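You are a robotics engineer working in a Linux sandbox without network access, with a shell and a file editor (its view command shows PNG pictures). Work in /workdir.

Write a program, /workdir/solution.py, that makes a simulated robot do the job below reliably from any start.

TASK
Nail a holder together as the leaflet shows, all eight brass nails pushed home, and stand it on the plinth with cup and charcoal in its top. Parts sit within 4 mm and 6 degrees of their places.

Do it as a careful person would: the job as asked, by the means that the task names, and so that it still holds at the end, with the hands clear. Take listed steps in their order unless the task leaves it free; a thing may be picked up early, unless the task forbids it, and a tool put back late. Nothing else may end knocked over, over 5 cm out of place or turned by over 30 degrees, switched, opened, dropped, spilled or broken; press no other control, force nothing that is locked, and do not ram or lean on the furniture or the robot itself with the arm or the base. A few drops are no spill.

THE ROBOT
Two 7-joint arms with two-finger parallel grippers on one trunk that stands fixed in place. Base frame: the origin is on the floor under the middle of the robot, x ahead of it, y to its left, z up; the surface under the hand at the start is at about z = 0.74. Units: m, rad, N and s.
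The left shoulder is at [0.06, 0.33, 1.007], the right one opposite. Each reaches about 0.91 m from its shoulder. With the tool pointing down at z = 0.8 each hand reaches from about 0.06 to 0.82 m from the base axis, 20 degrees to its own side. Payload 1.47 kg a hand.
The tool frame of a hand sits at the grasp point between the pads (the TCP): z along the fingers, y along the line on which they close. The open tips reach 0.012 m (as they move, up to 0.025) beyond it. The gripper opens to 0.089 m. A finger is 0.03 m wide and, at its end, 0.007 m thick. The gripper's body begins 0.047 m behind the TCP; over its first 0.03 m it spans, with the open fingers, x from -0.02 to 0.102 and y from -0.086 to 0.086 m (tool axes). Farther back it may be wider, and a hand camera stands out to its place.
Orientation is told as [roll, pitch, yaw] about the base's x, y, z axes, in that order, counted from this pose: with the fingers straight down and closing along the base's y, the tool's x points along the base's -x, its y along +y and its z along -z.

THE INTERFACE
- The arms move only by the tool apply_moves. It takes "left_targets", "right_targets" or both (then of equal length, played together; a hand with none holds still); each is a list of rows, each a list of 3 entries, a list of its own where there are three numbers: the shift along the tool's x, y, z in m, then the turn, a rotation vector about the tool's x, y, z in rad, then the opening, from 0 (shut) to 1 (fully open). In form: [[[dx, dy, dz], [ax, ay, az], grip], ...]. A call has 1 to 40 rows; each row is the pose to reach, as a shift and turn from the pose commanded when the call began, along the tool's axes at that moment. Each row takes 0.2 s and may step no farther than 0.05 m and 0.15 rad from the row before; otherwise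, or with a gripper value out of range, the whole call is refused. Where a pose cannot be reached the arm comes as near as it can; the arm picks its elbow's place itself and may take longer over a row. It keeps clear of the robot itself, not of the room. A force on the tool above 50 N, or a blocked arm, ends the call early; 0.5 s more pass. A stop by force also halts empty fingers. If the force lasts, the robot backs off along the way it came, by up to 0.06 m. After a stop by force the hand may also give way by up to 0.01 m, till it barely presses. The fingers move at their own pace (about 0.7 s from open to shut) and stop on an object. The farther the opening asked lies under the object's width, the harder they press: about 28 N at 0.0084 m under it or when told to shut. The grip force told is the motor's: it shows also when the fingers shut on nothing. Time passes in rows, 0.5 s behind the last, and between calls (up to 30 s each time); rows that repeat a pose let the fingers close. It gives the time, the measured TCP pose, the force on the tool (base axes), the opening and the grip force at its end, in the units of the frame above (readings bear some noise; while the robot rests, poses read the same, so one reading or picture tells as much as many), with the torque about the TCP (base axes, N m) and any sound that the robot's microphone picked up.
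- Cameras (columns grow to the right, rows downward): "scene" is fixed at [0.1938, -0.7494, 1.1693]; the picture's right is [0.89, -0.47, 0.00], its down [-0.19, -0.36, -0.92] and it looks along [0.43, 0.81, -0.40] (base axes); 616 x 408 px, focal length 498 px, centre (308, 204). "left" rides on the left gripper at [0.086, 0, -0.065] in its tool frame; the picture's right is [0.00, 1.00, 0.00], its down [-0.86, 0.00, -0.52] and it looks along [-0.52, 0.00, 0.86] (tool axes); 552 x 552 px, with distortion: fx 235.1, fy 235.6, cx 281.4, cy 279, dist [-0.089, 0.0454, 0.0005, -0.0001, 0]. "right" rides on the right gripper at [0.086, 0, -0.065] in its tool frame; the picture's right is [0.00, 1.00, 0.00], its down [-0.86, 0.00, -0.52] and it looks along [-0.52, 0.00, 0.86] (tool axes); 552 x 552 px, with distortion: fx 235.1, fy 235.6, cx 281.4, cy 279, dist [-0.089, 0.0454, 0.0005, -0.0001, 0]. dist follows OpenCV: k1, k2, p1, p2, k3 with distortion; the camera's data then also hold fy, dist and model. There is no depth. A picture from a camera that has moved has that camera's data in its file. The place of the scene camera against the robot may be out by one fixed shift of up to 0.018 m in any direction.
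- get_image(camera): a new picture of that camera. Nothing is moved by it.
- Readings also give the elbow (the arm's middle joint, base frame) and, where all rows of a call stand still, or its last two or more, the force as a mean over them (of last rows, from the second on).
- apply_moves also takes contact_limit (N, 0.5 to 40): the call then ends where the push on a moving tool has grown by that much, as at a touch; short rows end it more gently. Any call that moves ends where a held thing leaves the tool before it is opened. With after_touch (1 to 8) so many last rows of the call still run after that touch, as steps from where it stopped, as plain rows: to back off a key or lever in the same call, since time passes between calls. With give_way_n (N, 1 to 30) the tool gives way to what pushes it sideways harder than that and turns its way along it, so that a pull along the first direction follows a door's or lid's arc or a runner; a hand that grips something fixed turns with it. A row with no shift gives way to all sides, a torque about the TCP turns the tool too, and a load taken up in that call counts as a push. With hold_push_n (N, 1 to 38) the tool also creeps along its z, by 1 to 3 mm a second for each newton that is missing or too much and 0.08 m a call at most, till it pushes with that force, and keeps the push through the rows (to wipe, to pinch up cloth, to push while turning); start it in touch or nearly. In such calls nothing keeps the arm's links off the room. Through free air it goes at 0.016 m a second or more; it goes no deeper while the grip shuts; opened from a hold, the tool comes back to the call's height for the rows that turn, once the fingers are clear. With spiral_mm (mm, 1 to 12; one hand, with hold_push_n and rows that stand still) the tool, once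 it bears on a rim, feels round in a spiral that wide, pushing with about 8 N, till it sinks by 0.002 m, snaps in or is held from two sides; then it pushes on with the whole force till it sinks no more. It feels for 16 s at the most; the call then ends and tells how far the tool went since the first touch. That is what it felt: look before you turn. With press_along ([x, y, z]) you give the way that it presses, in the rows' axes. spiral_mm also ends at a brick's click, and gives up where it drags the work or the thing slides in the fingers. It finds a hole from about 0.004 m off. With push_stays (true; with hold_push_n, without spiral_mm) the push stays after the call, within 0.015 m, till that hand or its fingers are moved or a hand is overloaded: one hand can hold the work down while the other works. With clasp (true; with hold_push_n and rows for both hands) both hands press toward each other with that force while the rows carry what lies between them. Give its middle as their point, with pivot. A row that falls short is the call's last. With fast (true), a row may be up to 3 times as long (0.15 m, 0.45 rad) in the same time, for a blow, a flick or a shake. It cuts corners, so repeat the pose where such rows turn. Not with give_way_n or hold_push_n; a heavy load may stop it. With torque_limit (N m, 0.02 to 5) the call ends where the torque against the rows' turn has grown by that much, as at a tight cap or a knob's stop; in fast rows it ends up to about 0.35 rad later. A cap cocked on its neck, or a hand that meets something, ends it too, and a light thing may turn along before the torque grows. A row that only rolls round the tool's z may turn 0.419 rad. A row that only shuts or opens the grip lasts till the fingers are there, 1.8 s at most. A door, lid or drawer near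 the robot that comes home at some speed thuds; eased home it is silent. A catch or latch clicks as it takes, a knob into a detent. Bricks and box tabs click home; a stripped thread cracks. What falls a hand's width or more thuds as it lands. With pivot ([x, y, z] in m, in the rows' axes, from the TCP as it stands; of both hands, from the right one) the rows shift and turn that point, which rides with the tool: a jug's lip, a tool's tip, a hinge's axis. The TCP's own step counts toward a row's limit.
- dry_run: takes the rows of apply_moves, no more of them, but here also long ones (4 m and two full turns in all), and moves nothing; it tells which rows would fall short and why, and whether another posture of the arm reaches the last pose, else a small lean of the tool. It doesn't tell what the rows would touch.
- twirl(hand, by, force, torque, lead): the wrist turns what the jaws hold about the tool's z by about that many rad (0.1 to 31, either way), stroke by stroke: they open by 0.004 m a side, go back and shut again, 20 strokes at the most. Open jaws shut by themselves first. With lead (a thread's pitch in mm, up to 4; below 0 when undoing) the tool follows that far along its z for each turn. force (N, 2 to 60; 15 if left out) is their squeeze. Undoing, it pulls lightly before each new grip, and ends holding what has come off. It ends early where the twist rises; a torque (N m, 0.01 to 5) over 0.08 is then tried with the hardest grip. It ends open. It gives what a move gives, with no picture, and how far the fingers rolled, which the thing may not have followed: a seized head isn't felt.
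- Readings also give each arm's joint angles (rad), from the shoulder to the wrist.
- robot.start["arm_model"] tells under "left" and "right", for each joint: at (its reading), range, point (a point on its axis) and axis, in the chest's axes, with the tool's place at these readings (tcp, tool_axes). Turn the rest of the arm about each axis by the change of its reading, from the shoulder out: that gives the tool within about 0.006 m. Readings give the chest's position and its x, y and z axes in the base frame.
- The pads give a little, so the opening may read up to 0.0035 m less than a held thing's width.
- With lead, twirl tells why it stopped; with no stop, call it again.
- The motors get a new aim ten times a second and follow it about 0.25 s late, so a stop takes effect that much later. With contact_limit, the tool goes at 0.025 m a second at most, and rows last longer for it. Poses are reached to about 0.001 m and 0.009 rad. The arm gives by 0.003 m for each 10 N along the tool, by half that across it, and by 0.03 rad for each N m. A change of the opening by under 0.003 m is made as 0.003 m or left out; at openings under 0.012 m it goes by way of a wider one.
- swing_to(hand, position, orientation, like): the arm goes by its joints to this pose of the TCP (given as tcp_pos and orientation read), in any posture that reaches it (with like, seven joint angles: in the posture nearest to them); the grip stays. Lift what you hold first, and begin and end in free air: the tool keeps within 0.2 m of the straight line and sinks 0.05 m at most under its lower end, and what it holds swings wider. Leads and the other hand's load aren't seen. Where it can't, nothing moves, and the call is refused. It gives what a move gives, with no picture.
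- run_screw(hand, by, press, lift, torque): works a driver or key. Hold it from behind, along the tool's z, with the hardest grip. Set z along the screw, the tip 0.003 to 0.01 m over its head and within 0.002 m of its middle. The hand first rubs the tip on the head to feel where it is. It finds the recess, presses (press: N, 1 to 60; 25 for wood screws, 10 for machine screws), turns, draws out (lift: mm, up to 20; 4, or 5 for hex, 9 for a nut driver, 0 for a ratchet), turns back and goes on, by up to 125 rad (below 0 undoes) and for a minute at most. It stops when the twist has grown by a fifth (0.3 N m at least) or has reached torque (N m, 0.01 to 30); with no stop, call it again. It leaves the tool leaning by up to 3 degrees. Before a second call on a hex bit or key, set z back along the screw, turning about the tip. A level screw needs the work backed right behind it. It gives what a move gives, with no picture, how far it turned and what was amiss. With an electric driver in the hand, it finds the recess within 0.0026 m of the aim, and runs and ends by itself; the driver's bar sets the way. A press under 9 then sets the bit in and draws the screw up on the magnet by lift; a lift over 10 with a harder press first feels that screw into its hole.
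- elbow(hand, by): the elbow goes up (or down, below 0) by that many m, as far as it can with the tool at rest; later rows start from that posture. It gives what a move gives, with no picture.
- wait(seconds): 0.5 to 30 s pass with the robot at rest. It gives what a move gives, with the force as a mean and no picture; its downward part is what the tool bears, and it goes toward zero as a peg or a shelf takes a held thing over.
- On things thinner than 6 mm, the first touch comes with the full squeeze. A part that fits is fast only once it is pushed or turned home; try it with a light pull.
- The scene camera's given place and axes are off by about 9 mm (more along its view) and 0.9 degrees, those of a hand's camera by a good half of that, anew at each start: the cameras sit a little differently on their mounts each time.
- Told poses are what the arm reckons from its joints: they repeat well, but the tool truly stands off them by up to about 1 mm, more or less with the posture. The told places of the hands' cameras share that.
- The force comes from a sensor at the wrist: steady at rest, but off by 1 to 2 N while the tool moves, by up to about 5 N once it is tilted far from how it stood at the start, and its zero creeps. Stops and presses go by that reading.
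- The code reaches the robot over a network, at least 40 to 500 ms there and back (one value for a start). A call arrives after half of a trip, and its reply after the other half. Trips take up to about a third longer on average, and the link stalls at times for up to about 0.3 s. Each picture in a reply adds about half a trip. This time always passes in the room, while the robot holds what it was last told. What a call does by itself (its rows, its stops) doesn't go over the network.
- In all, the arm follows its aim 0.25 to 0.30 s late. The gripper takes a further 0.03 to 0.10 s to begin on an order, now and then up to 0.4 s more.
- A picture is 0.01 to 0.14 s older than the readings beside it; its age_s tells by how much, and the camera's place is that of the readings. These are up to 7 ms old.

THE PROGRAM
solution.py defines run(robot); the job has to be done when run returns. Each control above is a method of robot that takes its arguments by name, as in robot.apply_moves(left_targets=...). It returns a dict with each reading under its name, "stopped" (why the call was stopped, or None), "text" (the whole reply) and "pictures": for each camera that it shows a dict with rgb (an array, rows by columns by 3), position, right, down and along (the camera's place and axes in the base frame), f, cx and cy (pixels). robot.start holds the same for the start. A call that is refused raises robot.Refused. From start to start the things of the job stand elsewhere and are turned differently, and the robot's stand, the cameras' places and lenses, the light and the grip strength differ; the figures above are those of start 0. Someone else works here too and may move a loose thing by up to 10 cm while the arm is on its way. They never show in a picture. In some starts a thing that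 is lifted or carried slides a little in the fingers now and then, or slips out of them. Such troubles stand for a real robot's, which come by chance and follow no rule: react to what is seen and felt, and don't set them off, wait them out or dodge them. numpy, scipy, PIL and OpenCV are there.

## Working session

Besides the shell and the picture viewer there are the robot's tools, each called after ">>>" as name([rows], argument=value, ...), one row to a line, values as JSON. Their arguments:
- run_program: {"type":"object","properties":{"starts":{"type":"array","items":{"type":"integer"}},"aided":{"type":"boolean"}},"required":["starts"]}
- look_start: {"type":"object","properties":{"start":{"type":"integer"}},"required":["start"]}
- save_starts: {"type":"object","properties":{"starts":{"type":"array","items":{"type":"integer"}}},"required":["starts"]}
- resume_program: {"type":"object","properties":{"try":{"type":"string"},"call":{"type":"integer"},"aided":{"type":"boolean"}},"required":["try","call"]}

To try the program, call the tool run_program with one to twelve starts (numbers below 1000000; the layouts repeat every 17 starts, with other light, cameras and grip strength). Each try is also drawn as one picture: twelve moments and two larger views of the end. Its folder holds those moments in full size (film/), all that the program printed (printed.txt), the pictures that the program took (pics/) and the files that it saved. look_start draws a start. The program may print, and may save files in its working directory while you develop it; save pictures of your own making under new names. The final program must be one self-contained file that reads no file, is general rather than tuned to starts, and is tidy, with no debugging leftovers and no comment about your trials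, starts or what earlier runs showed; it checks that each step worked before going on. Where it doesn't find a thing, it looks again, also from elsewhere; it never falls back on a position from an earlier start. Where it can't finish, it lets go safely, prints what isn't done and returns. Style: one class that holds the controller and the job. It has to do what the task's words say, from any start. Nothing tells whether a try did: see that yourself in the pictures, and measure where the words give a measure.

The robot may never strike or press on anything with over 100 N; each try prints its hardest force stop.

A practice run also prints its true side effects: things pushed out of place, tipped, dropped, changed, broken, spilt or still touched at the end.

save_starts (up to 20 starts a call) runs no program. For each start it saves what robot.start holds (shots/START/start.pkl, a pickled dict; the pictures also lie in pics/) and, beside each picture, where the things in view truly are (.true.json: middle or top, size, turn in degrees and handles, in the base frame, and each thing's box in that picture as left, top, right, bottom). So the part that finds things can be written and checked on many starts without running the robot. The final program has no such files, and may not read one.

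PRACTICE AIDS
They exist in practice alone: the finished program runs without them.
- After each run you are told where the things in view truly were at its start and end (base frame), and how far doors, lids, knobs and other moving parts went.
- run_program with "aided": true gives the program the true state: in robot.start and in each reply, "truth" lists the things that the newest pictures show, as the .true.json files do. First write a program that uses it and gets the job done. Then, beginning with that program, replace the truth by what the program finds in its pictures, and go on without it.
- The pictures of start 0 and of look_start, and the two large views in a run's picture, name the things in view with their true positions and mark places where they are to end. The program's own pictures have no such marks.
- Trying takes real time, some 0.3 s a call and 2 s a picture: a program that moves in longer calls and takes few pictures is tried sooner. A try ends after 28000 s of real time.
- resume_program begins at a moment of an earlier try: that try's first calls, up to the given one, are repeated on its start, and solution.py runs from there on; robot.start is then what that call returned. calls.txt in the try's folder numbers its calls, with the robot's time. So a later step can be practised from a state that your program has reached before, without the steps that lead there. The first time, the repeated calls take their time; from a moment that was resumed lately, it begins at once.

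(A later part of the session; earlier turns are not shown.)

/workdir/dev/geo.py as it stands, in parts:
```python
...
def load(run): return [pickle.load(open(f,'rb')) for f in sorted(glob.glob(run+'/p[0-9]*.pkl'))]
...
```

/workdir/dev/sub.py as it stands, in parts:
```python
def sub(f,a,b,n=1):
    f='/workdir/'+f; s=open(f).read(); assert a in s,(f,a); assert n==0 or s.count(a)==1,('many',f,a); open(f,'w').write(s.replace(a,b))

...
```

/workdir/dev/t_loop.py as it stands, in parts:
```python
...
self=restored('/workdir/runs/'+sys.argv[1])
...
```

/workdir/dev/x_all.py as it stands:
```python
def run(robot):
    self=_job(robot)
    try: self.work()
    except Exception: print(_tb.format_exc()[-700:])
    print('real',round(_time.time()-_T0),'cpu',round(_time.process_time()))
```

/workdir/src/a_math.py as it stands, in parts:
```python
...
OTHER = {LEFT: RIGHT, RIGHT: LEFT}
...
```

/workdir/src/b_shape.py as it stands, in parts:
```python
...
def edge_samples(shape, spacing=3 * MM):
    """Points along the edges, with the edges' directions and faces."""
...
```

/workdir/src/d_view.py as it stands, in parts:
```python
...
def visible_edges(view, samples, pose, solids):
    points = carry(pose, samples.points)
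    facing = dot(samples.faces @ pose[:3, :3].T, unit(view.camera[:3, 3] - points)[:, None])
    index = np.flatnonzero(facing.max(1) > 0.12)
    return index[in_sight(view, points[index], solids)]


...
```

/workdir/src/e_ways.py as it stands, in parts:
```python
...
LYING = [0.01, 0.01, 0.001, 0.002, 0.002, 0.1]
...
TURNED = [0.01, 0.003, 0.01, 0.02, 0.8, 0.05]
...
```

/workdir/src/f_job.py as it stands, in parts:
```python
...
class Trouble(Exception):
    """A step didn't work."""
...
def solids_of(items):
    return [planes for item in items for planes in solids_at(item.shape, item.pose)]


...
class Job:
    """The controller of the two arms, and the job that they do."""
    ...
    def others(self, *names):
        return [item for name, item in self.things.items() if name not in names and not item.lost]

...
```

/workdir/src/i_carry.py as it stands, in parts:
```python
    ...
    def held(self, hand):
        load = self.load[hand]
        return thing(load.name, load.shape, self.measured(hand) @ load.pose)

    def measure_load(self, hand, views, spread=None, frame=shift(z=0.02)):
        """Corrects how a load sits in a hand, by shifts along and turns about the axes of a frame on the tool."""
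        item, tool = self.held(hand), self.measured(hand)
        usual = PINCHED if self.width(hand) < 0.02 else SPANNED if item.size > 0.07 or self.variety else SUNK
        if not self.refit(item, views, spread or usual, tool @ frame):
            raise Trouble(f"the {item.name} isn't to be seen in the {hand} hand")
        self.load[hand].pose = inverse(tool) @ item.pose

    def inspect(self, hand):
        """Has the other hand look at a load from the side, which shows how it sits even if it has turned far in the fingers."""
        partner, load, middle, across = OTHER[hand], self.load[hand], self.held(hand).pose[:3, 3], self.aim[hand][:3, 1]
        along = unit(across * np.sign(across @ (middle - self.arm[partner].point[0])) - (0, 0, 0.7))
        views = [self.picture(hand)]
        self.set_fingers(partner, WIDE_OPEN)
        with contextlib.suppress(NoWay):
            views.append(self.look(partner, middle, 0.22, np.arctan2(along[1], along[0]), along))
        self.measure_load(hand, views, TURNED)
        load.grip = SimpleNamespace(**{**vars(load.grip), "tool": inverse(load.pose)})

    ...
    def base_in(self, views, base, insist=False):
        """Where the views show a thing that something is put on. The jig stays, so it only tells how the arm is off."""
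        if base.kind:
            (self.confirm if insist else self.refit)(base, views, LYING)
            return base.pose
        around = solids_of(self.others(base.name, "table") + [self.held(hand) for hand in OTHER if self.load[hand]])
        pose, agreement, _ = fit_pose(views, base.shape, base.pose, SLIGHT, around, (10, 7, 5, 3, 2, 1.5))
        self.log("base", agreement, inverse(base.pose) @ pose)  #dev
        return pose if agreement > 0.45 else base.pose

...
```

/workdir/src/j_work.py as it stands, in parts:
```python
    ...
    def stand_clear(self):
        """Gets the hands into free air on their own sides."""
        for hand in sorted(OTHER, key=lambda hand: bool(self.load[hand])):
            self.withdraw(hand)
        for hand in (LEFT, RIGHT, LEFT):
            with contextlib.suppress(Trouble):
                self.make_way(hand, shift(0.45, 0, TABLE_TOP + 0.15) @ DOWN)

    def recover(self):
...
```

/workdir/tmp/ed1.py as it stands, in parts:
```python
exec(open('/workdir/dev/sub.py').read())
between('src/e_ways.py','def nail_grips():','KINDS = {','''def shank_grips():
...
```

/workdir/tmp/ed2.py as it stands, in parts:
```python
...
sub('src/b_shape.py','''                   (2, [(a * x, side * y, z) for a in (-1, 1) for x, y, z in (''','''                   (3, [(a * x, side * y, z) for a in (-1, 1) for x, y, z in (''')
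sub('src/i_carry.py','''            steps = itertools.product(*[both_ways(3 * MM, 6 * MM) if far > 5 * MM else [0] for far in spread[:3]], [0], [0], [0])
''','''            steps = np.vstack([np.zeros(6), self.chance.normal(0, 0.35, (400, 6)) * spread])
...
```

```bash
cd /workdir; cat src/d_view.py src/c_parts.py
```

```text
# Pictures. A view holds a picture, its lens, the poses of tool and camera, and the solids of the other hand.

def project(view, points, camera=None):
    camera = view.camera if camera is None else camera
    local = (points - camera[:3, 3]) @ camera[:3, :3]
    depth = np.maximum(local[..., 2], 1e-4)
    x, y = np.clip(local[..., 0] / depth, -3, 3), np.clip(local[..., 1] / depth, -3, 3)
    k1, k2, p1, p2, k3 = view.dist
    r = np.minimum(x * x + y * y, view.widest)
    gain = 1 + r * (k1 + r * (k2 + r * k3))
    bent = np.stack([x * gain + 2 * p1 * x * y + p2 * (r + 2 * x * x), y * gain + p1 * (r + 2 * y * y) + 2 * p2 * x * y], -1)
    return bent * view.focal + view.centre


def sample(image, pixels):
    flat = pixels.reshape(len(pixels), -1, 2).astype(np.float32)
    return cv2.remap(image, flat, None, cv2.INTER_LINEAR).reshape(pixels.shape[:-1] + image.shape[2:])


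def free_of_hand(view, margin):
    """The pixels that the hand itself doesn't cover."""
    free = np.zeros(view.rgb.shape[:2], np.float32)
    free[4:-4, 4:-4] = 1
    grid = np.stack(np.meshgrid(np.arange(0, free.shape[1], 4), np.arange(0, free.shape[0], 4)), -1) + 1.5
    eye = view.camera[:3, 3]
    covered = hidden(eye, eye + 0.3 * rays_of(view, grid), solids_at(hand_shape(view.width, margin), view.tool))
    covered = cv2.resize(covered.reshape(grid.shape[:2]).astype(np.float32), free.shape[::-1])
    return free * (covered < 0.3)


def rays_of(view, pixels):
    lens = np.array([[view.focal[0], 0, view.centre[0]], [0, view.focal[1], view.centre[1]], [0, 0, 1]])
    flat = cv2.undistortPointsIter(np.reshape(pixels, (-1, 1, 2)).astype(float), lens, view.dist, None, None, (3, 20, 1e-4))
    return unit(np.c_[flat[:, 0], np.ones(len(flat))] @ view.camera[:3, :3].T)


def in_sight(view, points, solids=()):
    if not len(points):
        return np.zeros(0, bool)
    seen = sample(view.free, project(view, points)) > 0.99
    seen[seen] = ~hidden(view.camera[:3, 3], points[seen], list(solids) + view.partner)
    return seen


def visible_edges(view, samples, pose, solids):
    points = carry(pose, samples.points)
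    facing = dot(samples.faces @ pose[:3, :3].T, unit(view.camera[:3, 3] - points)[:, None])
    index = np.flatnonzero(facing.max(1) > 0.12)
    return index[in_sight(view, points[index], solids)]


def find_edges(view, points, along, reach):
    """For points on model edges: the nearby picture edge, the measure across it, and its strength from 0 to 1.

    The unit of length is a pixel or, close by, 0.6 mm.
    """
    pixels = project(view, points)
    scale = np.maximum(0.6 * MM * view.focal[0] / norm(points - view.camera[:3, 3]), 1)[:, None]
    tangent = unit(project(view, points + along * MM) - pixels) * scale
    across = tangent[:, ::-1] * [1, -1]
    steps = np.arange(-reach - 1, reach + 1.1, 0.5)
    line = pixels[:, None] + steps[:, None] * across[:, None]
    profile = sum(sample(view.tone, line + k * tangent[:, None]) for k in (-1.5, -0.5, 0.5, 1.5)) / 4
    slope = norm(profile[:, 2:] - profile[:, :-2])
    before, here, after, steps = slope[:, :-2], slope[:, 1:-1], slope[:, 2:], steps[2:-2]
    merit = np.sqrt(here) * (here >= before) * (here > after) * np.exp(-(steps / reach) ** 2)
    rows, best = np.arange(len(pixels)), merit.argmax(1)
    before, here, after = before[rows, best], here[rows, best], after[rows, best]
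    offset = steps[best] + np.clip(0.25 * (after - before) / np.maximum(2 * here - before - after, 1e-6), -0.25, 0.25)
    strength = np.clip((here - 0.015) / 0.06, 0, 1) * (merit[rows, best] > 0)
    return pixels + offset[:, None] * across, across / scale ** 2, strength


def solve(misfit, weights, spread, tolerance, start):
    """Robust least squares for small changes that are expected within their spread."""
    change = start.copy()
    base = misfit(change)
    slopes = np.stack([(misfit(change + step) - base) / 1e-5 for step in 1e-5 * np.eye(len(change))], 1)
    prior = np.diag(1 / np.square(spread))
    for _ in range(6):
        trust = weights / (1 + ((base + slopes @ (change - start)) / tolerance) ** 2) ** 2
        change = start - np.linalg.solve(slopes.T @ (slopes * trust[:, None]) + prior, slopes.T @ (base * trust) + prior @ start)
    return change


def nudge(change):
    return shift(*change[:3]) @ turn(*change[3:6])


def nudged(pose, change, frame=None):
    """A pose shifted along a frame's axes and turned about them; without one, the base axes at the pose's own origin."""
    frame = shift(*pose[:3, 3]) if frame is None else frame
    return frame @ nudge(change) @ inverse(frame) @ pose


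def told_camera(picture):
    told = np.eye(4)
    told[:3, :3] = Rotation.from_matrix(np.transpose([picture["right"], picture["down"], picture["along"]])).as_matrix()
    return placed(told, picture["position"])


def make_view(picture, mount, correction, width, margin):
    rgb = np.asarray(picture["rgb"], np.float32)
    told = told_camera(picture)
    view = SimpleNamespace(rgb=rgb, tone=cv2.GaussianBlur(np.sqrt(rgb + 8) / 5, (0, 0), 0.6), width=width, partner=[],
                           told=told, camera=told @ correction, tool=told @ inverse(mount),
                           dist=np.array(picture.get("dist", np.zeros(5)), float),
                           focal=np.array([picture["f"], picture.get("fy", picture["f"])]),
                           centre=np.array([picture["cx"], picture["cy"]]) - 0.5)
    view.widest = 1.3 * np.sum((view.centre / view.focal) ** 2)
    view.free = free_of_hand(view, margin)
    return view


def fit_pose(views, shape, pose, spread, around=(), reaches=(5, 3, 2, 1.5), frame=None, calibrate=False):
    """Lays a shape's edges on those in the views.

    The spread says how far the pose may move and turn in the frame. Gives the pose, the share
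    of the edges that agree, and (when calibrating) what is to be added to the cameras' poses.
    """
    samples = edge_samples(shape, 2 * MM)
    spread = np.maximum(np.r_[spread, [5 * MM] * 3 + [0.01] * 3] if calibrate else spread, 1e-7) * 0.3
    change, agreement = np.zeros(len(spread)), 0.0

    def camera(view, c):
        return view.camera @ nudge(c[6:]) if calibrate else view.camera

    def misfit(c):
        points = carry(nudged(pose, c, frame), samples.points)
        return np.concatenate([dot(project(v, points[i], camera(v, c)) - at, across) for v, i, at, across, _ in found])

    for reach in reaches:
        now, found = nudged(pose, change, frame), []
        for view in views:
            trial = SimpleNamespace(**{**vars(view), "camera": camera(view, change)})
            index = visible_edges(trial, samples, now, solids_at(shape, now) + list(around))
            if len(index):
                found.append((view, index) + find_edges(trial, carry(now, samples.points[index]),
                                                        samples.along[index] @ now[:3, :3].T, reach))
        if sum(len(f[1]) for f in found) < 20:
            return pose, 0.0, np.eye(4)
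        strength = np.concatenate([f[4] for f in found])
        change = solve(misfit, strength, spread, 0.6 * reach, change)
        agreement = np.mean(strength * np.exp(-misfit(change) ** 2))
    return nudged(pose, change, frame), agreement, nudge(change[6:]) if calibrate else np.eye(4)


def ground_grid(low, high, cell):
    return np.stack(np.meshgrid(np.arange(low[0], high[0], cell), np.arange(low[1], high[1], cell)), -1)


def at_height(grid, z):
    return np.concatenate([grid, np.full(grid.shape[:-1] + (1,), z)], -1)


def grain_at(views, grid, z):
    """How the pictures' edges run on a level plane: doubled directions, at most 1 long."""
    total, count = np.zeros(grid.shape, np.float32), np.zeros(grid.shape[:2], np.float32)
    for view in views:
        pixels = project(view, at_height(grid, z))
        plan = cv2.GaussianBlur(sample(view.tone, pixels), (0, 0), 0.7)
        gx, gy = cv2.Sobel(plan, -1, 1, 0) / 8, cv2.Sobel(plan, -1, 0, 1) / 8
        xx, yy, xy = dot(gx, gx), dot(gy, gy), dot(gx, gy)
        weight = cv2.erode(sample(view.free, pixels), np.ones((5, 5))) / (1 + (norm(at_height(grid, z) - view.camera[:3, 3]) / 0.4) ** 4)
        total += np.dstack([xx - yy, 2 * xy]) * (weight / (xx + yy + 0.002))[..., None]
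        count += weight
    return total / (count[..., None] + 0.05)


def search(views, shape, rest, low, high, yaws, count, cell=2.5 * MM):
    """The likeliest poses of a shape that lies as in rest, anywhere between two corners and at any of the yaws."""
    lying = moved(shape, rest)
    samples = edge_samples(lying, 2 * cell)
    upper = (samples.faces[:, :, 2].max(1) > 0.45) & ~hidden(np.array([0, 0, 50.0]), samples.points, lying.solids)
    points, along = samples.points[upper], samples.along[upper]
    size = int(norm(points[:, :2]).max() / cell) + 2
    grid = ground_grid(np.asarray(low[:2]) - size * cell, np.asarray(high[:2]) + size * cell, cell)
    levels = np.round(points[:, 2] / (1.6 * cell))
    grain = {level: grain_at(views, grid, points[levels == level, 2].mean()).transpose(2, 0, 1).copy() for level in set(levels)}
    rows, columns = grid.shape[0] - 2 * size, grid.shape[1] - 2 * size
    scores = np.zeros((len(yaws), rows, columns), np.float32)
    for score, yaw in zip(scores, yaws):
        cells = np.round(carry(turn(z=yaw), points)[:, :2] / cell).astype(int) + size
        for (i, j), level, angle in zip(cells, levels, 2 * (np.arctan2(along[:, 1], along[:, 0]) + yaw)):
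            window = grain[level][:, j:j + rows, i:i + columns]
            score -= cv2.addWeighted(window[0], np.cos(angle), window[1], np.sin(angle), 0)
    poses = []
    for _ in range(count):
        k, j, i = np.unravel_index(scores.argmax(), scores.shape)
        poses.append((scores[k, j, i] / len(points), shift(*grid[j + size, i + size]) @ turn(z=yaws[k]) @ rest))
        scores[abs(wrap(yaws - yaws[k])) < 0.5, max(j - 6, 0):j + 7, max(i - 6, 0):i + 7] = -np.inf
    return poses


def jig_in(view, guess, far, yaws):
    """The jig's pose as one view shows it, and how well it agrees."""
    found = [hit for up in np.arange(-18, 19, 6) * MM
             for hit in search([view], JIG, shift(z=guess[2, 3] + up), guess[:3, 3] - far, guess[:3, 3] + far,
                               heading(guess) + yaws, 1, 3 * MM)]
    fits = [fit_pose([view], JIG, pose, [0.02] * 3 + [0.03] * 3, reaches=(7, 5, 4, 3, 2, 1.5))[:2]
            for _, pose in sorted(found, key=lambda hit: -hit[0])[:3]]
    return max(fits, key=lambda fit: fit[1])


def calibrated(views, jig):
    """From one hand's views at several yaws: the jig's pose, their agreement, and how the camera sits off its told pose."""
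    fits = [(view,) + jig_in(view, jig, 0.036, np.arange(-2, 3) * DEG) for view in views]
    fits = [(view.told, inverse(view.camera) @ pose) for view, pose, agreement in fits if agreement > 0.8 * max(f[2] for f in fits)]
    corners = JIG.corners[::8]

    def misfit(c):
        return np.ravel([carry(told @ nudge(c[6:]) @ seen, corners) - carry(nudged(jig, c), corners) for told, seen in fits]) / MM

    change = np.zeros(12)
    for tolerance in (20, 2):
        change = solve(misfit, 0.1, np.r_[0.02, 0.02, 1e-6, 1e-6, 1e-6, 0.03, [8 * MM] * 3, [0.01] * 3], tolerance, change)
    for view in views:
        view.camera = view.told @ nudge(change[6:])
    jig, agreement, more = fit_pose(views, JIG, nudged(jig, change), [0.01, 0.01, 0, 0, 0, 0.02], calibrate=True)
    return jig, agreement, nudge(change[6:]) @ more


# The things, in mm. Panels, holder and bays have x toward the wide end, y across the holder and z up as they lie in the jig.

THICK = 7.5
FLARE, RISE = 0.083, 0.062
HOLE_X = 50


def half_width(x):
    return 41.6 + FLARE * x


def half_depth(x):
    return 28.2 + RISE * x


def slab(outline, low, high, fillings):
    top, bottom = ring([(x, y, high) for x, y in outline], 1), ring([(x, y, low) for x, y in outline], -1)
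    faces = np.stack([top.faces[:, 0], np.roll(top.faces[:, 0], 1, 0)], 1)
    sharp = np.flatnonzero(dot(faces[:, 0], faces[:, 1]) < 0.9)
    uprights = SimpleNamespace(corners=np.vstack([top.corners, bottom.corners]), edges=np.c_[sharp, sharp + len(outline)],
                               faces=faces[sharp], solids=[])
    return union(top, bottom, uprights, *[filling(convex([(x, y, z) for x, y in part for z in (low, high)])) for part in fillings])


def panel_shape(end, half, horn, notch, narrow, wide):
    side = [(notch - end, -narrow), (-end, horn - half(-end)), (-end, -half(-end)),
            (end, -half(end)), (end, horn - half(end)), (end - notch, -wide)]
    middle = [(x, s * half(x)) for x in (notch - end, end - notch) for s in (-1, 1)]
    return slab(side + [(x, -y) for x, y in side[::-1]], -THICK / 2, THICK / 2,
                [middle, side[1:5], [(x, -y) for x, y in side[1:5]]])


def jig_shape():
    def wall(x):
        return half_width(x) + 0.7

    parts = [ring([(-106, -149.4, 12), (88, -149.4, 12), (88, 149.4, 12), (-106, 149.4, 12)], 1),
             filling(box((-106, 88), (-149.4, 149.4), (0, 12)))]
    for y0, floor in ((75, 33.7), (-75, 21.4)):
        parts.append(convex([(x, y0 + s * (wall(x) + 10), z) for x in (-88, 88) for s in (-1, 1) for z in (12, floor - RISE * x)]))
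        for s, (e, inner) in itertools.product((-1, 1), ((-1, 27.2), (1, 40.2))):
            def profile(x, thickness):
                low, top = floor - RISE * x, 97.4 + RISE * x
                return (0, low), (thickness, low), (thickness, top), (2.3, top), (0, top - 2.9)

            parts.append(convex([(x, y0 + s * (wall(x) + d), z) for x in (e * 63.6, e * 88) for d, z in profile(x, 10)]))
            parts.append(convex([(e * (80 + d), y0 + s * y, z) for y in (inner, wall(e * 80)) for d, z in profile(e * 84, 8)]))
    parts.append(convex([(x, 75 + s * (33.2 + FLARE * x - d), z - RISE * x) for x in (-48.9, 48.9) for s in (-1, 1)
                         for d, z in ((0, 33.7), (0, 59.9), (2.9, 64.8))]))
    for e in (-1, 1):
        parts.append(convex([(e * x, 75 + s * wall(e * x), 33.7 - RISE * e * 80 + z) for s in (-1, 1)
                             for x, z in ((77, 0), (82.1, 0), (82.1, 13.4), (80, 13.4), (77, 7.6))]))
    return union(*parts)


def plinth_shape():
    half = [(46, -46), (46, -24.4), (39, -15.8), (39, 15.8), (46, 24.4), (46, 46)]
    base = slab(half + [(-x, -y) for x, y in half], 0, 17.5,
                [list(itertools.product(x, y)) for x, y in (((-39, 39), (-46, 46)), ((-46, 46), (24, 46)), ((-46, 46), (-46, -24)))])
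    return union(base, convex([(a * (22 - d), b * (26 - d), z) for a in (-1, 1) for b in (-1, 1)
                               for d, z in ((0, 17.5), (0, 36.8), (2.7, 41.5))]))


def cup_shape():
    def rim(x, y, z):
        half = [(x, 4 - y), (x, y - 4), (x - 4, y), (4 - x, y)]
        return [(a, b, z) for a, b in half] + [(-a, -b, z) for a, b in half]

    top, foot = rim(28.2, 35.5, 40), rim(23.8, 30.4, 0)
    walls = [[(x * k, y * k, z) for x, y, z in (top[i], top[i - 1], foot[i], foot[i - 1]) for k in (0.975, 1)] for i in range(8)]
    return union(ring(top, 1), ring(foot, -1), ring(rim(23.2, 29.6, 0.8), 1),
                 *[filling(convex(wall)) for wall in walls + [foot + rim(23.8, 30.4, 0.8)]],
                 *[box((s * 28.2, s * 42), (-19, 19), (39.3, 40.1)) for s in (-1, 1)])


def circle(radius, count):
    return [(radius * np.cos(a), radius * np.sin(a)) for a in np.arange(count) * 2 * np.pi / count]


def mouths(outline, *poses):
    """The edges of an opening at each pose in the upper face of a part, and likewise in its lower face."""
    edges = ring([(x, y, 0) for x, y in outline], 1)
    edges.faces[:, 0] = edges.faces[:, 1]
    return union(*[moved(edges, side @ pose) for pose in poses for side in (np.eye(4), OVER)])


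KEYHOLE = [(-18.3, 0), (-13.5, 9), (-7, 13.6), (-3, 11), (7.5, 13.5), (15, 11.5), (21, 6.3), (23.4, 0)]
HOLES = np.array([(x, s * (half_width(x) - THICK / 2), THICK / 2) for x in (-HOLE_X, HOLE_X) for s in (-1, 1)]) * MM
FACE_PANEL = union(panel_shape(79, half_width, 6.4, 12.9, 15.5, 26.7), mouths(circle(1.4, 8), *[shift(*hole) for hole in HOLES]),
                   mouths(KEYHOLE + [(x, -y) for x, y in KEYHOLE[-2:0:-1]], at_mm(z=THICK / 2)))
SIDE_PANEL = union(moved(panel_shape(75.7, half_depth, 4.8, 10, 9.7, 17.5), ON_EDGE),
                   mouths(circle(1.4, 8), *[at_mm(x, 0, half_depth(x)) for x in (-HOLE_X, HOLE_X)]))
JIG, PLINTH, CUP = jig_shape(), plinth_shape(), cup_shape()
CHARCOAL = slab(circle(16.7, 16), -8, 8, [circle(16.7, 16)])
NAIL_BLOCK = box((-40, 40), (-75, 75), (0, 13))
SLOTTED_BLOCK = box((-50, 50), (-42, 42), (0, 28))
RACK = box((-43, 43), (-110, 110), (0, 19.5))
STANDS = {"rack": (RACK, "keyhole panel"), "slotted block": (SLOTTED_BLOCK, "side panel")}
LEAFLET = union(convex([(x, y, z) for y in (-211, 211) for x, z in ((0, 1), (148, 265), (151, 264), (3, 0))]),
                filling(convex([(x, y, z) for y in (-200, 200) for x, z in ((3, 0), (149, 262), (153, 262), (195, 0))])))

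# The table top round the jig, which is screwed to it, and what borders on it: the wall and the next bench.
TABLE_TOP = 0.74
TABLE = np.array([(-0.23, -0.52), (0.3, 0.46)])
HANDY = 0.42, -0.08
BORDERS = union(box((295, 400), (-900, 900), (0, 900)), box((-300, 300), (550, 900), (0, 60)), box((-300, 300), (720, 900), (0, 280)))

# Places: the panels in the holder, the holder in the bays and on the plinth, the cup in the holder, the charcoal in the cup.
SIDE_PLACES = [shift(y=s * (half_width(0) - THICK / 2) * MM) @ turn(z=s * np.arctan(FLARE)) for s in (-1, 1)]
FACE_PLACE = shift(z=(half_depth(0) + THICK / 2) * MM) @ turn(y=-np.arctan(RISE))
BAY_A, BAY_B = shift(0, 75 * MM, 62 * MM), shift(0, -75 * MM, 62 * MM)
ON_PLINTH = shift(z=96.5 * MM) @ turn(y=-90 * DEG)
CUP_PLACE = turn(y=90 * DEG) @ shift(z=(66 - 39.3) * MM)
CHARCOAL_PLACE = shift(z=12.5 * MM)
SIDES = union(*[moved(SIDE_PANEL, place) for place in SIDE_PLACES])
TROUGH = joined(SIDES, moved(FACE_PANEL, FACE_PLACE))
HOLDER = joined(TROUGH, moved(FACE_PANEL, OVER @ FACE_PLACE))

# How the loose things rest, above the table top.
SIDE_REST = shift(z=40.3 * MM) @ turn(y=-np.arctan(RISE))
FACE_REST = shift(z=23.6 * MM)
CHARCOAL_REST = shift(z=8 * MM)

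# The hands.
WIDE_OPEN = 0.0888
LIMB = convex([(x, y, z) for x, y in circle(55, 8) for z in (-35, 360)])
EYE = np.array([0.086, 0, -0.065])
SIGHT = unit(np.array([-0.3, 0, 1]))
AROUND = np.array([(x, y, 0) for x, y in circle(15 * MM, 6)])

# A nail as balls (x, y, z, radius), with its origin in the middle of the head and z toward the point.
NAIL_LENGTH, HEAD_RADIUS, HEAD_HALF = 20 * MM, 4.5 * MM, 2 * MM
NAIL_POINT = np.array([0, 0, NAIL_LENGTH])
NAIL_BALLS = np.array([(0, 0, z, min(1.05, 0.3 * (20 - z))) for z in np.linspace(2.5, 19, 18)] + [(0, 0, 0.2, 2.1)]
                      + [(x, y, 1.1, 1.5) for x, y in circle(3.15, 14)] + [(x, y, 0.3, 1.9) for x, y in circle(2.1, 7)]) * MM
NAIL = union(convex([(x, y, z) for x, y in circle(4.5, 12) for z in (-1.5, 2)]), box((-1, 1), (-1, 1), (2, 20)))
LYING_NAILS = [turn(z=yaw * DEG) @ turn(y=90 * DEG) @ at_mm(z=-along) for yaw in range(0, 360, 12) for along in (0, 3, 8)]
SPIRAL = np.array([(0, 0), (1.2, 0.5), (1.2, -0.5), (2.2, 0.4), (-1, 0.5), (-1, -0.5), (2.2, -0.5), (0, 1.2), (0, -1.2), (-2, 0), (0, 0)]) * MM
UPRIGHT_NAILS = [at_mm(x, y, -2.5) for x in (-4, 0, 4) for y in (-4, 0, 4)]
```

```bash
cd /workdir; cat src/a_math.py src/b_shape.py; cat dev/L dev/G dev/T dev/sub.py
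```

```text
import contextlib
import functools
import itertools
from types import SimpleNamespace

import cv2
import numpy as np
from scipy.linalg import orth
from scipy.ndimage import distance_transform_edt, map_coordinates
from scipy.optimize import differential_evolution
from scipy.sparse.csgraph import dijkstra
from scipy.spatial import ConvexHull
from scipy.spatial.distance import cdist
from scipy.spatial.transform import Rotation

MM = 0.001
DEG = np.pi / 180
LEFT, RIGHT = "left", "right"
OTHER = {LEFT: RIGHT, RIGHT: LEFT}
SIDE = {LEFT: 1, RIGHT: -1}


# Poses are 4 x 4 matrices.

def shift(x=0.0, y=0.0, z=0.0):
    pose = np.eye(4)
    pose[:3, 3] = x, y, z
    return pose


def at_mm(x=0.0, y=0.0, z=0.0):
    return shift(x * MM, y * MM, z * MM)


def turn(x=0.0, y=0.0, z=0.0):
    pose = np.eye(4)
    pose[:3, :3] = cv2.Rodrigues(np.array([x, y, z], float))[0]
    return pose


def turn_between(a, b):
    return turn(*unit(np.cross(a, b)) * np.arccos(np.clip(np.dot(a, b), -1, 1)))


def inverse(pose):
    out = np.eye(4)
    out[:3, :3] = pose[:3, :3].T
    out[:3, 3] = -pose[:3, 3] @ pose[:3, :3]
    return out


def rotvec(pose):
    return Rotation.from_matrix(pose[:3, :3]).as_rotvec()


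def carry(pose, points):
    return np.asarray(points, float) @ pose[:3, :3].T + pose[:3, 3]


def placed(pose, position):
    out = pose.copy()
    out[:3, 3] = position
    return out


def heading(pose):
    return np.arctan2(pose[1, 0], pose[0, 0])


def norm(v):
    return np.linalg.norm(v, axis=-1)


def unit(v):
    return v / np.maximum(norm(v), 1e-12)[..., None]


def dot(a, b):
    return (a * b).sum(-1)


def wrap(angle):
    return (angle + np.pi) % (2 * np.pi) - np.pi


DOWN, OVER, ON_EDGE = turn(y=np.pi), turn(x=np.pi), turn(x=np.pi / 2)


# Arm kinematics, from the model that the robot tells.

def arm_from(model, chest):
    tool = np.eye(4)
    tool[:3, :3] = Rotation.from_matrix(np.transpose(model["tool_axes"])).as_matrix()
    tool[:3, 3] = model["tcp"]
    return SimpleNamespace(at=np.array(model["at"]), range=np.array(model["range"]), tool=chest @ tool,
                           point=carry(chest, model["point"]), axis=unit(np.array(model["axis"]) @ chest[:3, :3].T))


def hinge(arm, joint, angles):
    """The motions of one joint turned by each of the angles."""
    out = np.tile(np.eye(4), (len(angles), 1, 1))
    skew = np.cross(np.eye(3), arm.axis[joint])
    out[:, :3, :3] += np.sin(angles)[:, None, None] * skew + (1 - np.cos(angles))[:, None, None] * (skew @ skew)
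    out[:, :3, 3] = arm.point[joint] - out[:, :3, :3] @ arm.point[joint]
    return out


def each(motions, point):
    return motions[:, :3, :3] @ point + motions[:, :3, 3]


def forward(arm, postures):
    """Tool poses, elbows and wrists for rows of joint angles."""
    change = np.atleast_2d(postures) - arm.at
    chain = list(itertools.accumulate((hinge(arm, j, change[:, j]) for j in range(7)), np.matmul))
    return chain[6] @ arm.tool, each(chain[2], arm.point[3]), each(chain[3], arm.point[4])


def longest(arm):
    return norm(arm.point[3] - arm.point[0]) + norm(arm.point[4] - arm.point[3])


def overreach(arm, pose):
    """By how much the arm is too short for a pose."""
    wrist, shoulder = carry(inverse(arm.tool), arm.point[4]), carry(inverse(pose), arm.point[0])
    return np.hypot(norm(shoulder[:2]) - norm(wrist[:2]), shoulder[2] - wrist[2]) - longest(arm)


def angle_about(axis, a, b):
    return np.arctan2(dot(np.cross(a, b), axis), dot(a, b) - dot(a, axis) * dot(b, axis))


def two_hinges(first, second, a, b, branch):
    """Angles about two axes at right angles that take a to b, and whether there are any."""
    along_first, along_second = dot(b, first), dot(a, second)
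    rest = dot(b, b) - along_first ** 2 - along_second ** 2
    between = (along_first[:, None] * first + along_second[:, None] * second
               + (branch * np.sqrt(np.maximum(rest, 0)))[:, None] * np.cross(first, second))
    return angle_about(first, between, b), angle_about(second, a, between), rest >= 0


def postures_for(arm, pose, count=180):
    """Rows of joint angles that reach the pose, spread over the arm's self-motion."""
    shoulder, elbow, wrist = arm.point[0], arm.point[3], arm.point[4]
    last = np.linspace(*arm.range[6], count) - arm.at[6]
    six = pose @ inverse(arm.tool) @ hinge(arm, 6, -last)
    upper, fore = shoulder - elbow, wrist - elbow
    cosine = (dot(upper, upper) + dot(fore, fore) - norm(each(six, wrist) - shoulder) ** 2) / (2 * norm(upper) * norm(fore))
    pick = np.repeat(np.flatnonzero(abs(cosine) < 1), 4)
    if not len(pick):
        return np.zeros((0, 7))
    six, q = six[pick], np.zeros((len(pick), 7))
    bend = angle_about(arm.axis[3], upper, fore)
    q[:, 6], q[:, 3] = last[pick], np.sign(bend) * np.arccos(cosine[pick]) - bend
    q[:, 5], q[:, 4], good = two_hinges(-arm.axis[5], -arm.axis[4], each(hinge(arm, 3, -q[:, 3]), shoulder) - wrist,
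                                        each(np.linalg.inv(six), shoulder) - wrist, np.resize([1, 1, -1, -1], len(q)))
    ball = (six @ hinge(arm, 5, -q[:, 5]) @ hinge(arm, 4, -q[:, 4]) @ hinge(arm, 3, -q[:, 3]))[:, :3, :3]
    q[:, 0], q[:, 1], _ = two_hinges(arm.axis[0], arm.axis[1], np.tile(arm.axis[2], (len(q), 1)),
                                     ball @ arm.axis[2], np.resize([1, -1], len(q)))
    rest = (hinge(arm, 1, -q[:, 1]) @ hinge(arm, 0, -q[:, 0]))[:, :3, :3] @ ball
    q[:, 2] = angle_about(arm.axis[2], arm.axis[1], rest @ arm.axis[1])
    middle = arm.range.mean(1)
    q = wrap(q + arm.at - middle) + middle
    return q[good & (q > arm.range[:, 0]).all(1) & (q < arm.range[:, 1]).all(1)]


# Shapes: corners, edges with the normals of their two faces, and convex solids as rows of planes.

def convex(corners):
    corners = np.array(corners, float) * MM
    hull = ConvexHull(corners)
    edges, faces = [], []
    for i, neighbours in enumerate(hull.neighbors):
        for k, j in enumerate(neighbours):
            if j > i and hull.equations[i, :3] @ hull.equations[j, :3] < 0.96:
                edges.append(np.delete(hull.simplices[i], k))
                faces.append(hull.equations[[i, j], :3])
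    return SimpleNamespace(corners=corners, edges=np.array(edges), faces=np.array(faces),
                           solids=[np.unique(hull.equations.round(5), axis=0)])


def box(x, y, z):
    return convex(list(itertools.product(x, y, z)))


def ring(outline, face):
    """The edges of a closed outline that runs anticlockwise round its material; face is 1 on top, -1 below."""
    corners = np.array(outline, float) * MM
    index = np.arange(len(corners))
    outward = unit(np.cross(np.roll(corners, -1, 0) - corners, [0, 0, 1]))
    return SimpleNamespace(corners=corners, edges=np.c_[index, np.roll(index, -1)], solids=[],
                           faces=np.stack([outward, np.tile([0.0, 0.0, face], (len(index), 1))], 1))


def filling(shape):
    """The same body without edges."""
    return SimpleNamespace(corners=shape.corners, edges=shape.edges[:0], faces=shape.faces[:0], solids=shape.solids)


def union(*shapes):
    first = np.cumsum([0] + [len(s.corners) for s in shapes])
    return SimpleNamespace(corners=np.vstack([s.corners for s in shapes]),
                           edges=np.vstack([s.edges + n for s, n in zip(shapes, first)]),
                           faces=np.vstack([s.faces for s in shapes]), solids=sum((s.solids for s in shapes), []))


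def joined(*parts):
    """Parts as one body, without the seams."""
    def bare(part):
        keep = gap_to(part.corners[part.edges].mean(1), union(*[p for p in parts if p is not part]).solids) > 0.6 * MM
        return SimpleNamespace(corners=part.corners, edges=part.edges[keep], faces=part.faces[keep], solids=part.solids)

    return union(*map(bare, parts))


def solids_at(shape, pose):
    back = inverse(pose)
    return [planes @ back for planes in shape.solids]


def moved(shape, pose):
    return SimpleNamespace(corners=carry(pose, shape.corners), edges=shape.edges,
                           faces=shape.faces @ pose[:3, :3].T, solids=solids_at(shape, pose))


def edge_samples(shape, spacing=3 * MM):
    """Points along the edges, with the edges' directions and faces."""
    start, end = shape.corners[shape.edges[:, 0]], shape.corners[shape.edges[:, 1]]
    counts = np.round(norm(end - start) / spacing).astype(int)
    edge = np.repeat(np.arange(len(counts)), counts)
    part = np.concatenate([(np.arange(n) + 0.7) / (n + 0.4) for n in counts])[:, None]
    return SimpleNamespace(points=start[edge] * (1 - part) + end[edge] * part, along=unit(end - start)[edge],
                           faces=shape.faces[edge], edge=edge, part=part)


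def hidden(eye, points, solids):
    """Which points have a solid between themselves and the eye."""
    out = np.zeros(len(points), bool)
    rays = points - eye
    for planes in solids:
        height, rate = planes[:, :3] @ eye + planes[:, 3] + 0.3 * MM, planes[:, :3] @ rays.T
        crossing = -height[:, None] / np.where(abs(rate) < 1e-12, 1e-12, rate)
        out |= np.where(rate <= -1e-12, crossing, 0).max(0) < np.where(rate > -1e-12, crossing, 1).min(0)
    return out


def grown(solids, margin):
    return [planes - [0, 0, 0, margin] for planes in solids]


def gap_to(points, solids):
    """A lower bound of each point's distance from the solids."""
    columns, out = np.vstack([points.reshape(-1, 3).T, np.ones(points.size // 3)]), np.full(points.size // 3, np.inf)
    for planes in solids:
        out = np.minimum(out, (planes @ columns).max(0))
    return out.reshape(points.shape[:-1])


def core_of(shape):
    """Points inside a shape, but not deep in a hollow."""
    points = 0.7 * shape.corners + 0.3 * shape.corners.mean(0)
    gap = gap_to(points, shape.solids)
    return points[gap < max(gap.min(), 0) + MM]


def tip_reach(width):
    """How far the finger tips stand beyond the TCP at an opening."""
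    return np.sqrt(0.055 ** 2 - (width / 2 - 0.0085) ** 2) - 0.0298


def hand_shape(width, margin=0.0):
    """Fingers, knuckles and body of a hand, in its tool frame."""
    half, tip, m = width / 2 / MM, tip_reach(width) / MM, margin / MM
    parts = [convex([(x * a, y * b, z) for x, y, z in ((25 + m, 52 + m, m - 46), (37 + m, 52 + m, -150))
                     for a in (-1, 1) for b in (-1, 1)])]
    for side in (-1, 1):
        parts.append(box((-16 - m, 16 + m), (side * (half - m), side * (half + 7 + m)), (tip - 55, tip + m)))
        parts.append(box((-9 - m, 9 + m), (side * half, side * (half + 14 + m)), (tip - 55, tip - 11 + m)))
        parts.append(convex([(x, side * y, z) for x in (-17 - m, 17 + m) for y, z in (
            (half - m, tip - 42 + m), (half + 19 + m, tip - 42 + m), (half * 0.8 + 52 + m, tip - 64 - half / 3 + m),
            (half * 0.8 + 52 + m, -85), (10, -85))]))
    return union(*parts)


@functools.lru_cache(None)
def whole_hand(width_mm):
    """A hand with its camera, its cable and the wrist."""
    return union(hand_shape(width_mm * MM), box((-62, -30), (-20, 20), (-123, -77)), box((30, 116), (-22, 22), (-122, -57)),
                 convex([(55 * np.cos(a), 55 * np.sin(a), z) for a in np.arange(8) * np.pi / 4 for z in (-150, -330)]))


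def filled(corners):
    """Points all over a convex body."""
    pairs = np.array(list(itertools.combinations(corners, 2)))
    return np.vstack([corners] + [pairs[:, 0] * part + pairs[:, 1] * (1 - part) for part in (0.25, 0.5, 0.75)])


@functools.lru_cache(None)
def hand_probes(width_mm):
    """Points that stand for the hand in its tool frame, and the room that each needs."""
    half, tip = width_mm / 2, tip_reach(width_mm * MM) / MM
    bodies = [(1, [(x, 50 * b, z) for x, z in ((-18, -47), (28, -47), (-25, -77), (28, -77)) for b in (-1, 0, 1)]),
              (3, [(x * a, y * b, z) for x, y, z in ((27, 49, -95), (37, 42, -150)) for a in (-1, 1) for b in (-1, 1)]),
              (1, list(itertools.product((-53, -35), (-16, 16), (-118, -84))))]
    for side in (-1, 1):
        bodies += [(0, [(a * x, side * y, z) for a in (-1, 1) for y in (half, half + 7) for x, z in ((13, tip), (15.5, tip - 4))]),
                   (0.5, list(itertools.product((-15.5, 15.5), (side * half, side * (half + 7)), (tip - 42, tip - 8)))),
                   (0.5, list(itertools.product((-9, 9), [side * (half + 14)], (tip - 42, tip - 10)))),
                   (1.5, [(a * x, side * y, z) for a in (-1, 1) for x, y, z in (
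                       (16, half + 2, tip - 42), (16, half + 18, tip - 42), (9, half * 0.75 + 54, tip - 63 - half / 2.5))])]
    groups = [(room, filled(np.array(corners, float))) for room, corners in bodies]
    groups += [(23, [(89, 0, -84)]), (14, [(70, 0, -100), (52, 0, -112)]), (54, [(0, 0, z) for z in (-170, -210, -250)])]
    return (np.vstack([points for _, points in groups]) * MM,
            np.concatenate([np.full(len(points), room) for room, points in groups]) * MM)
#!/bin/bash
awk -v a=$2 -v b=$3 '{n=substr($1,2)+0; if(n>=a&&n<=b)print}' /workdir/runs/$1/log.txt | sed 's/it found no way there; nothing moved//; s/   \. / /' | sed "s/the force on the tool changed by as much as was asked/CONTACT/; s/; the commanded pose.*//" | cut -c1-${4:-210}
#!/bin/bash
# summary lines: G run from to width
awk -v a=${2:-0} -v b=${3:-9999} '{n=substr($1,2)+0} n>=a && n<=b' /workdir/runs/$1/log.txt | grep -v "  \. \|STATE" | sed 's/ by \[/ by[/; s/\([0-9]\.[0-9][0-9]\)[0-9]*/\1/g' | cut -c1-${4:-150}
#!/bin/bash
# T script argsA -- argsB : two processes side by side
s=$1; shift; a=(); while [ "$1" != "--" ]; do a+=("$1"); shift; done; shift
OMP_NUM_THREADS=1 python3 $s "${a[@]}" > tmp/a.txt 2>&1 & OMP_NUM_THREADS=1 python3 $s "$@" > tmp/b.txt 2>&1; wait; cat tmp/a.txt tmp/b.txt
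def sub(f,a,b,n=1):
    f='/workdir/'+f; s=open(f).read(); assert a in s,(f,a); assert n==0 or s.count(a)==1,('many',f,a); open(f,'w').write(s.replace(a,b))

def between(f,a,b,new):
    s=open(f).read(); i=s.index(a); j=s.index(b,i) if b else len(s); open(f,'w').write(s[:i]+new+s[j:])
```

```bash
cd /workdir; cat > tmp/e.py <<'EOF'
exec(open('/workdir/dev/sub.py').read())
sub('src/i_carry.py', '''        self.measure_load(hand, views, TURNED)
        load.grip =''', '''        with contextlib.suppress(Trouble):
            self.measure_load(hand, views, TURNED)
        load.grip =''')
sub('src/i_carry.py', '''        """Where the views show a thing that something is put on. The jig stays, so it only tells how the arm is off."""
        if base.kind:
            (self.confirm if insist else self.refit)(base, views, LYING)
            return base.pose
        around = solids_of(self.others(base.name, "table") + [self.held(hand) for hand in OTHER if self.load[hand]])
''', '''        """Where the views show a thing that something is put on, unless the load hides it. The jig stays, so it only tells how the arm is off."""
        around = solids_of(self.others(base.name, "table") + [self.held(hand) for hand in OTHER if self.load[hand]])
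        if base.kind:
            shown = sum(len(visible_edges(view, edge_samples(base.shape), base.pose, around + solids_of([base]))) for view in views)
            self.log("base shows", shown)  #dev
            (self.confirm if insist and shown > 30 else self.refit)(base, views, LYING)
            return base.pose
''')
EOF
python3 tmp/e.py
cat > dev/x_force.py <<'EOF'
_base_in = Job.base_in
def _forced(self, views, base, insist=False):
    out = _base_in(self, views, base, insist)
    if base.name == 'plinth' and not getattr(self, 'forced', 0):
        self.forced = 1; base.lost = True
        raise Trouble('FORCED plinth')
    return out
Job.base_in = _forced
EOF
python3 dev/build.py dev/x_all.py dev/x_force.py tmp/tries.py; cat tmp/tries.py
```

```text
built 2314
unused: []
unknown attrs: []
TRIES = 8
```

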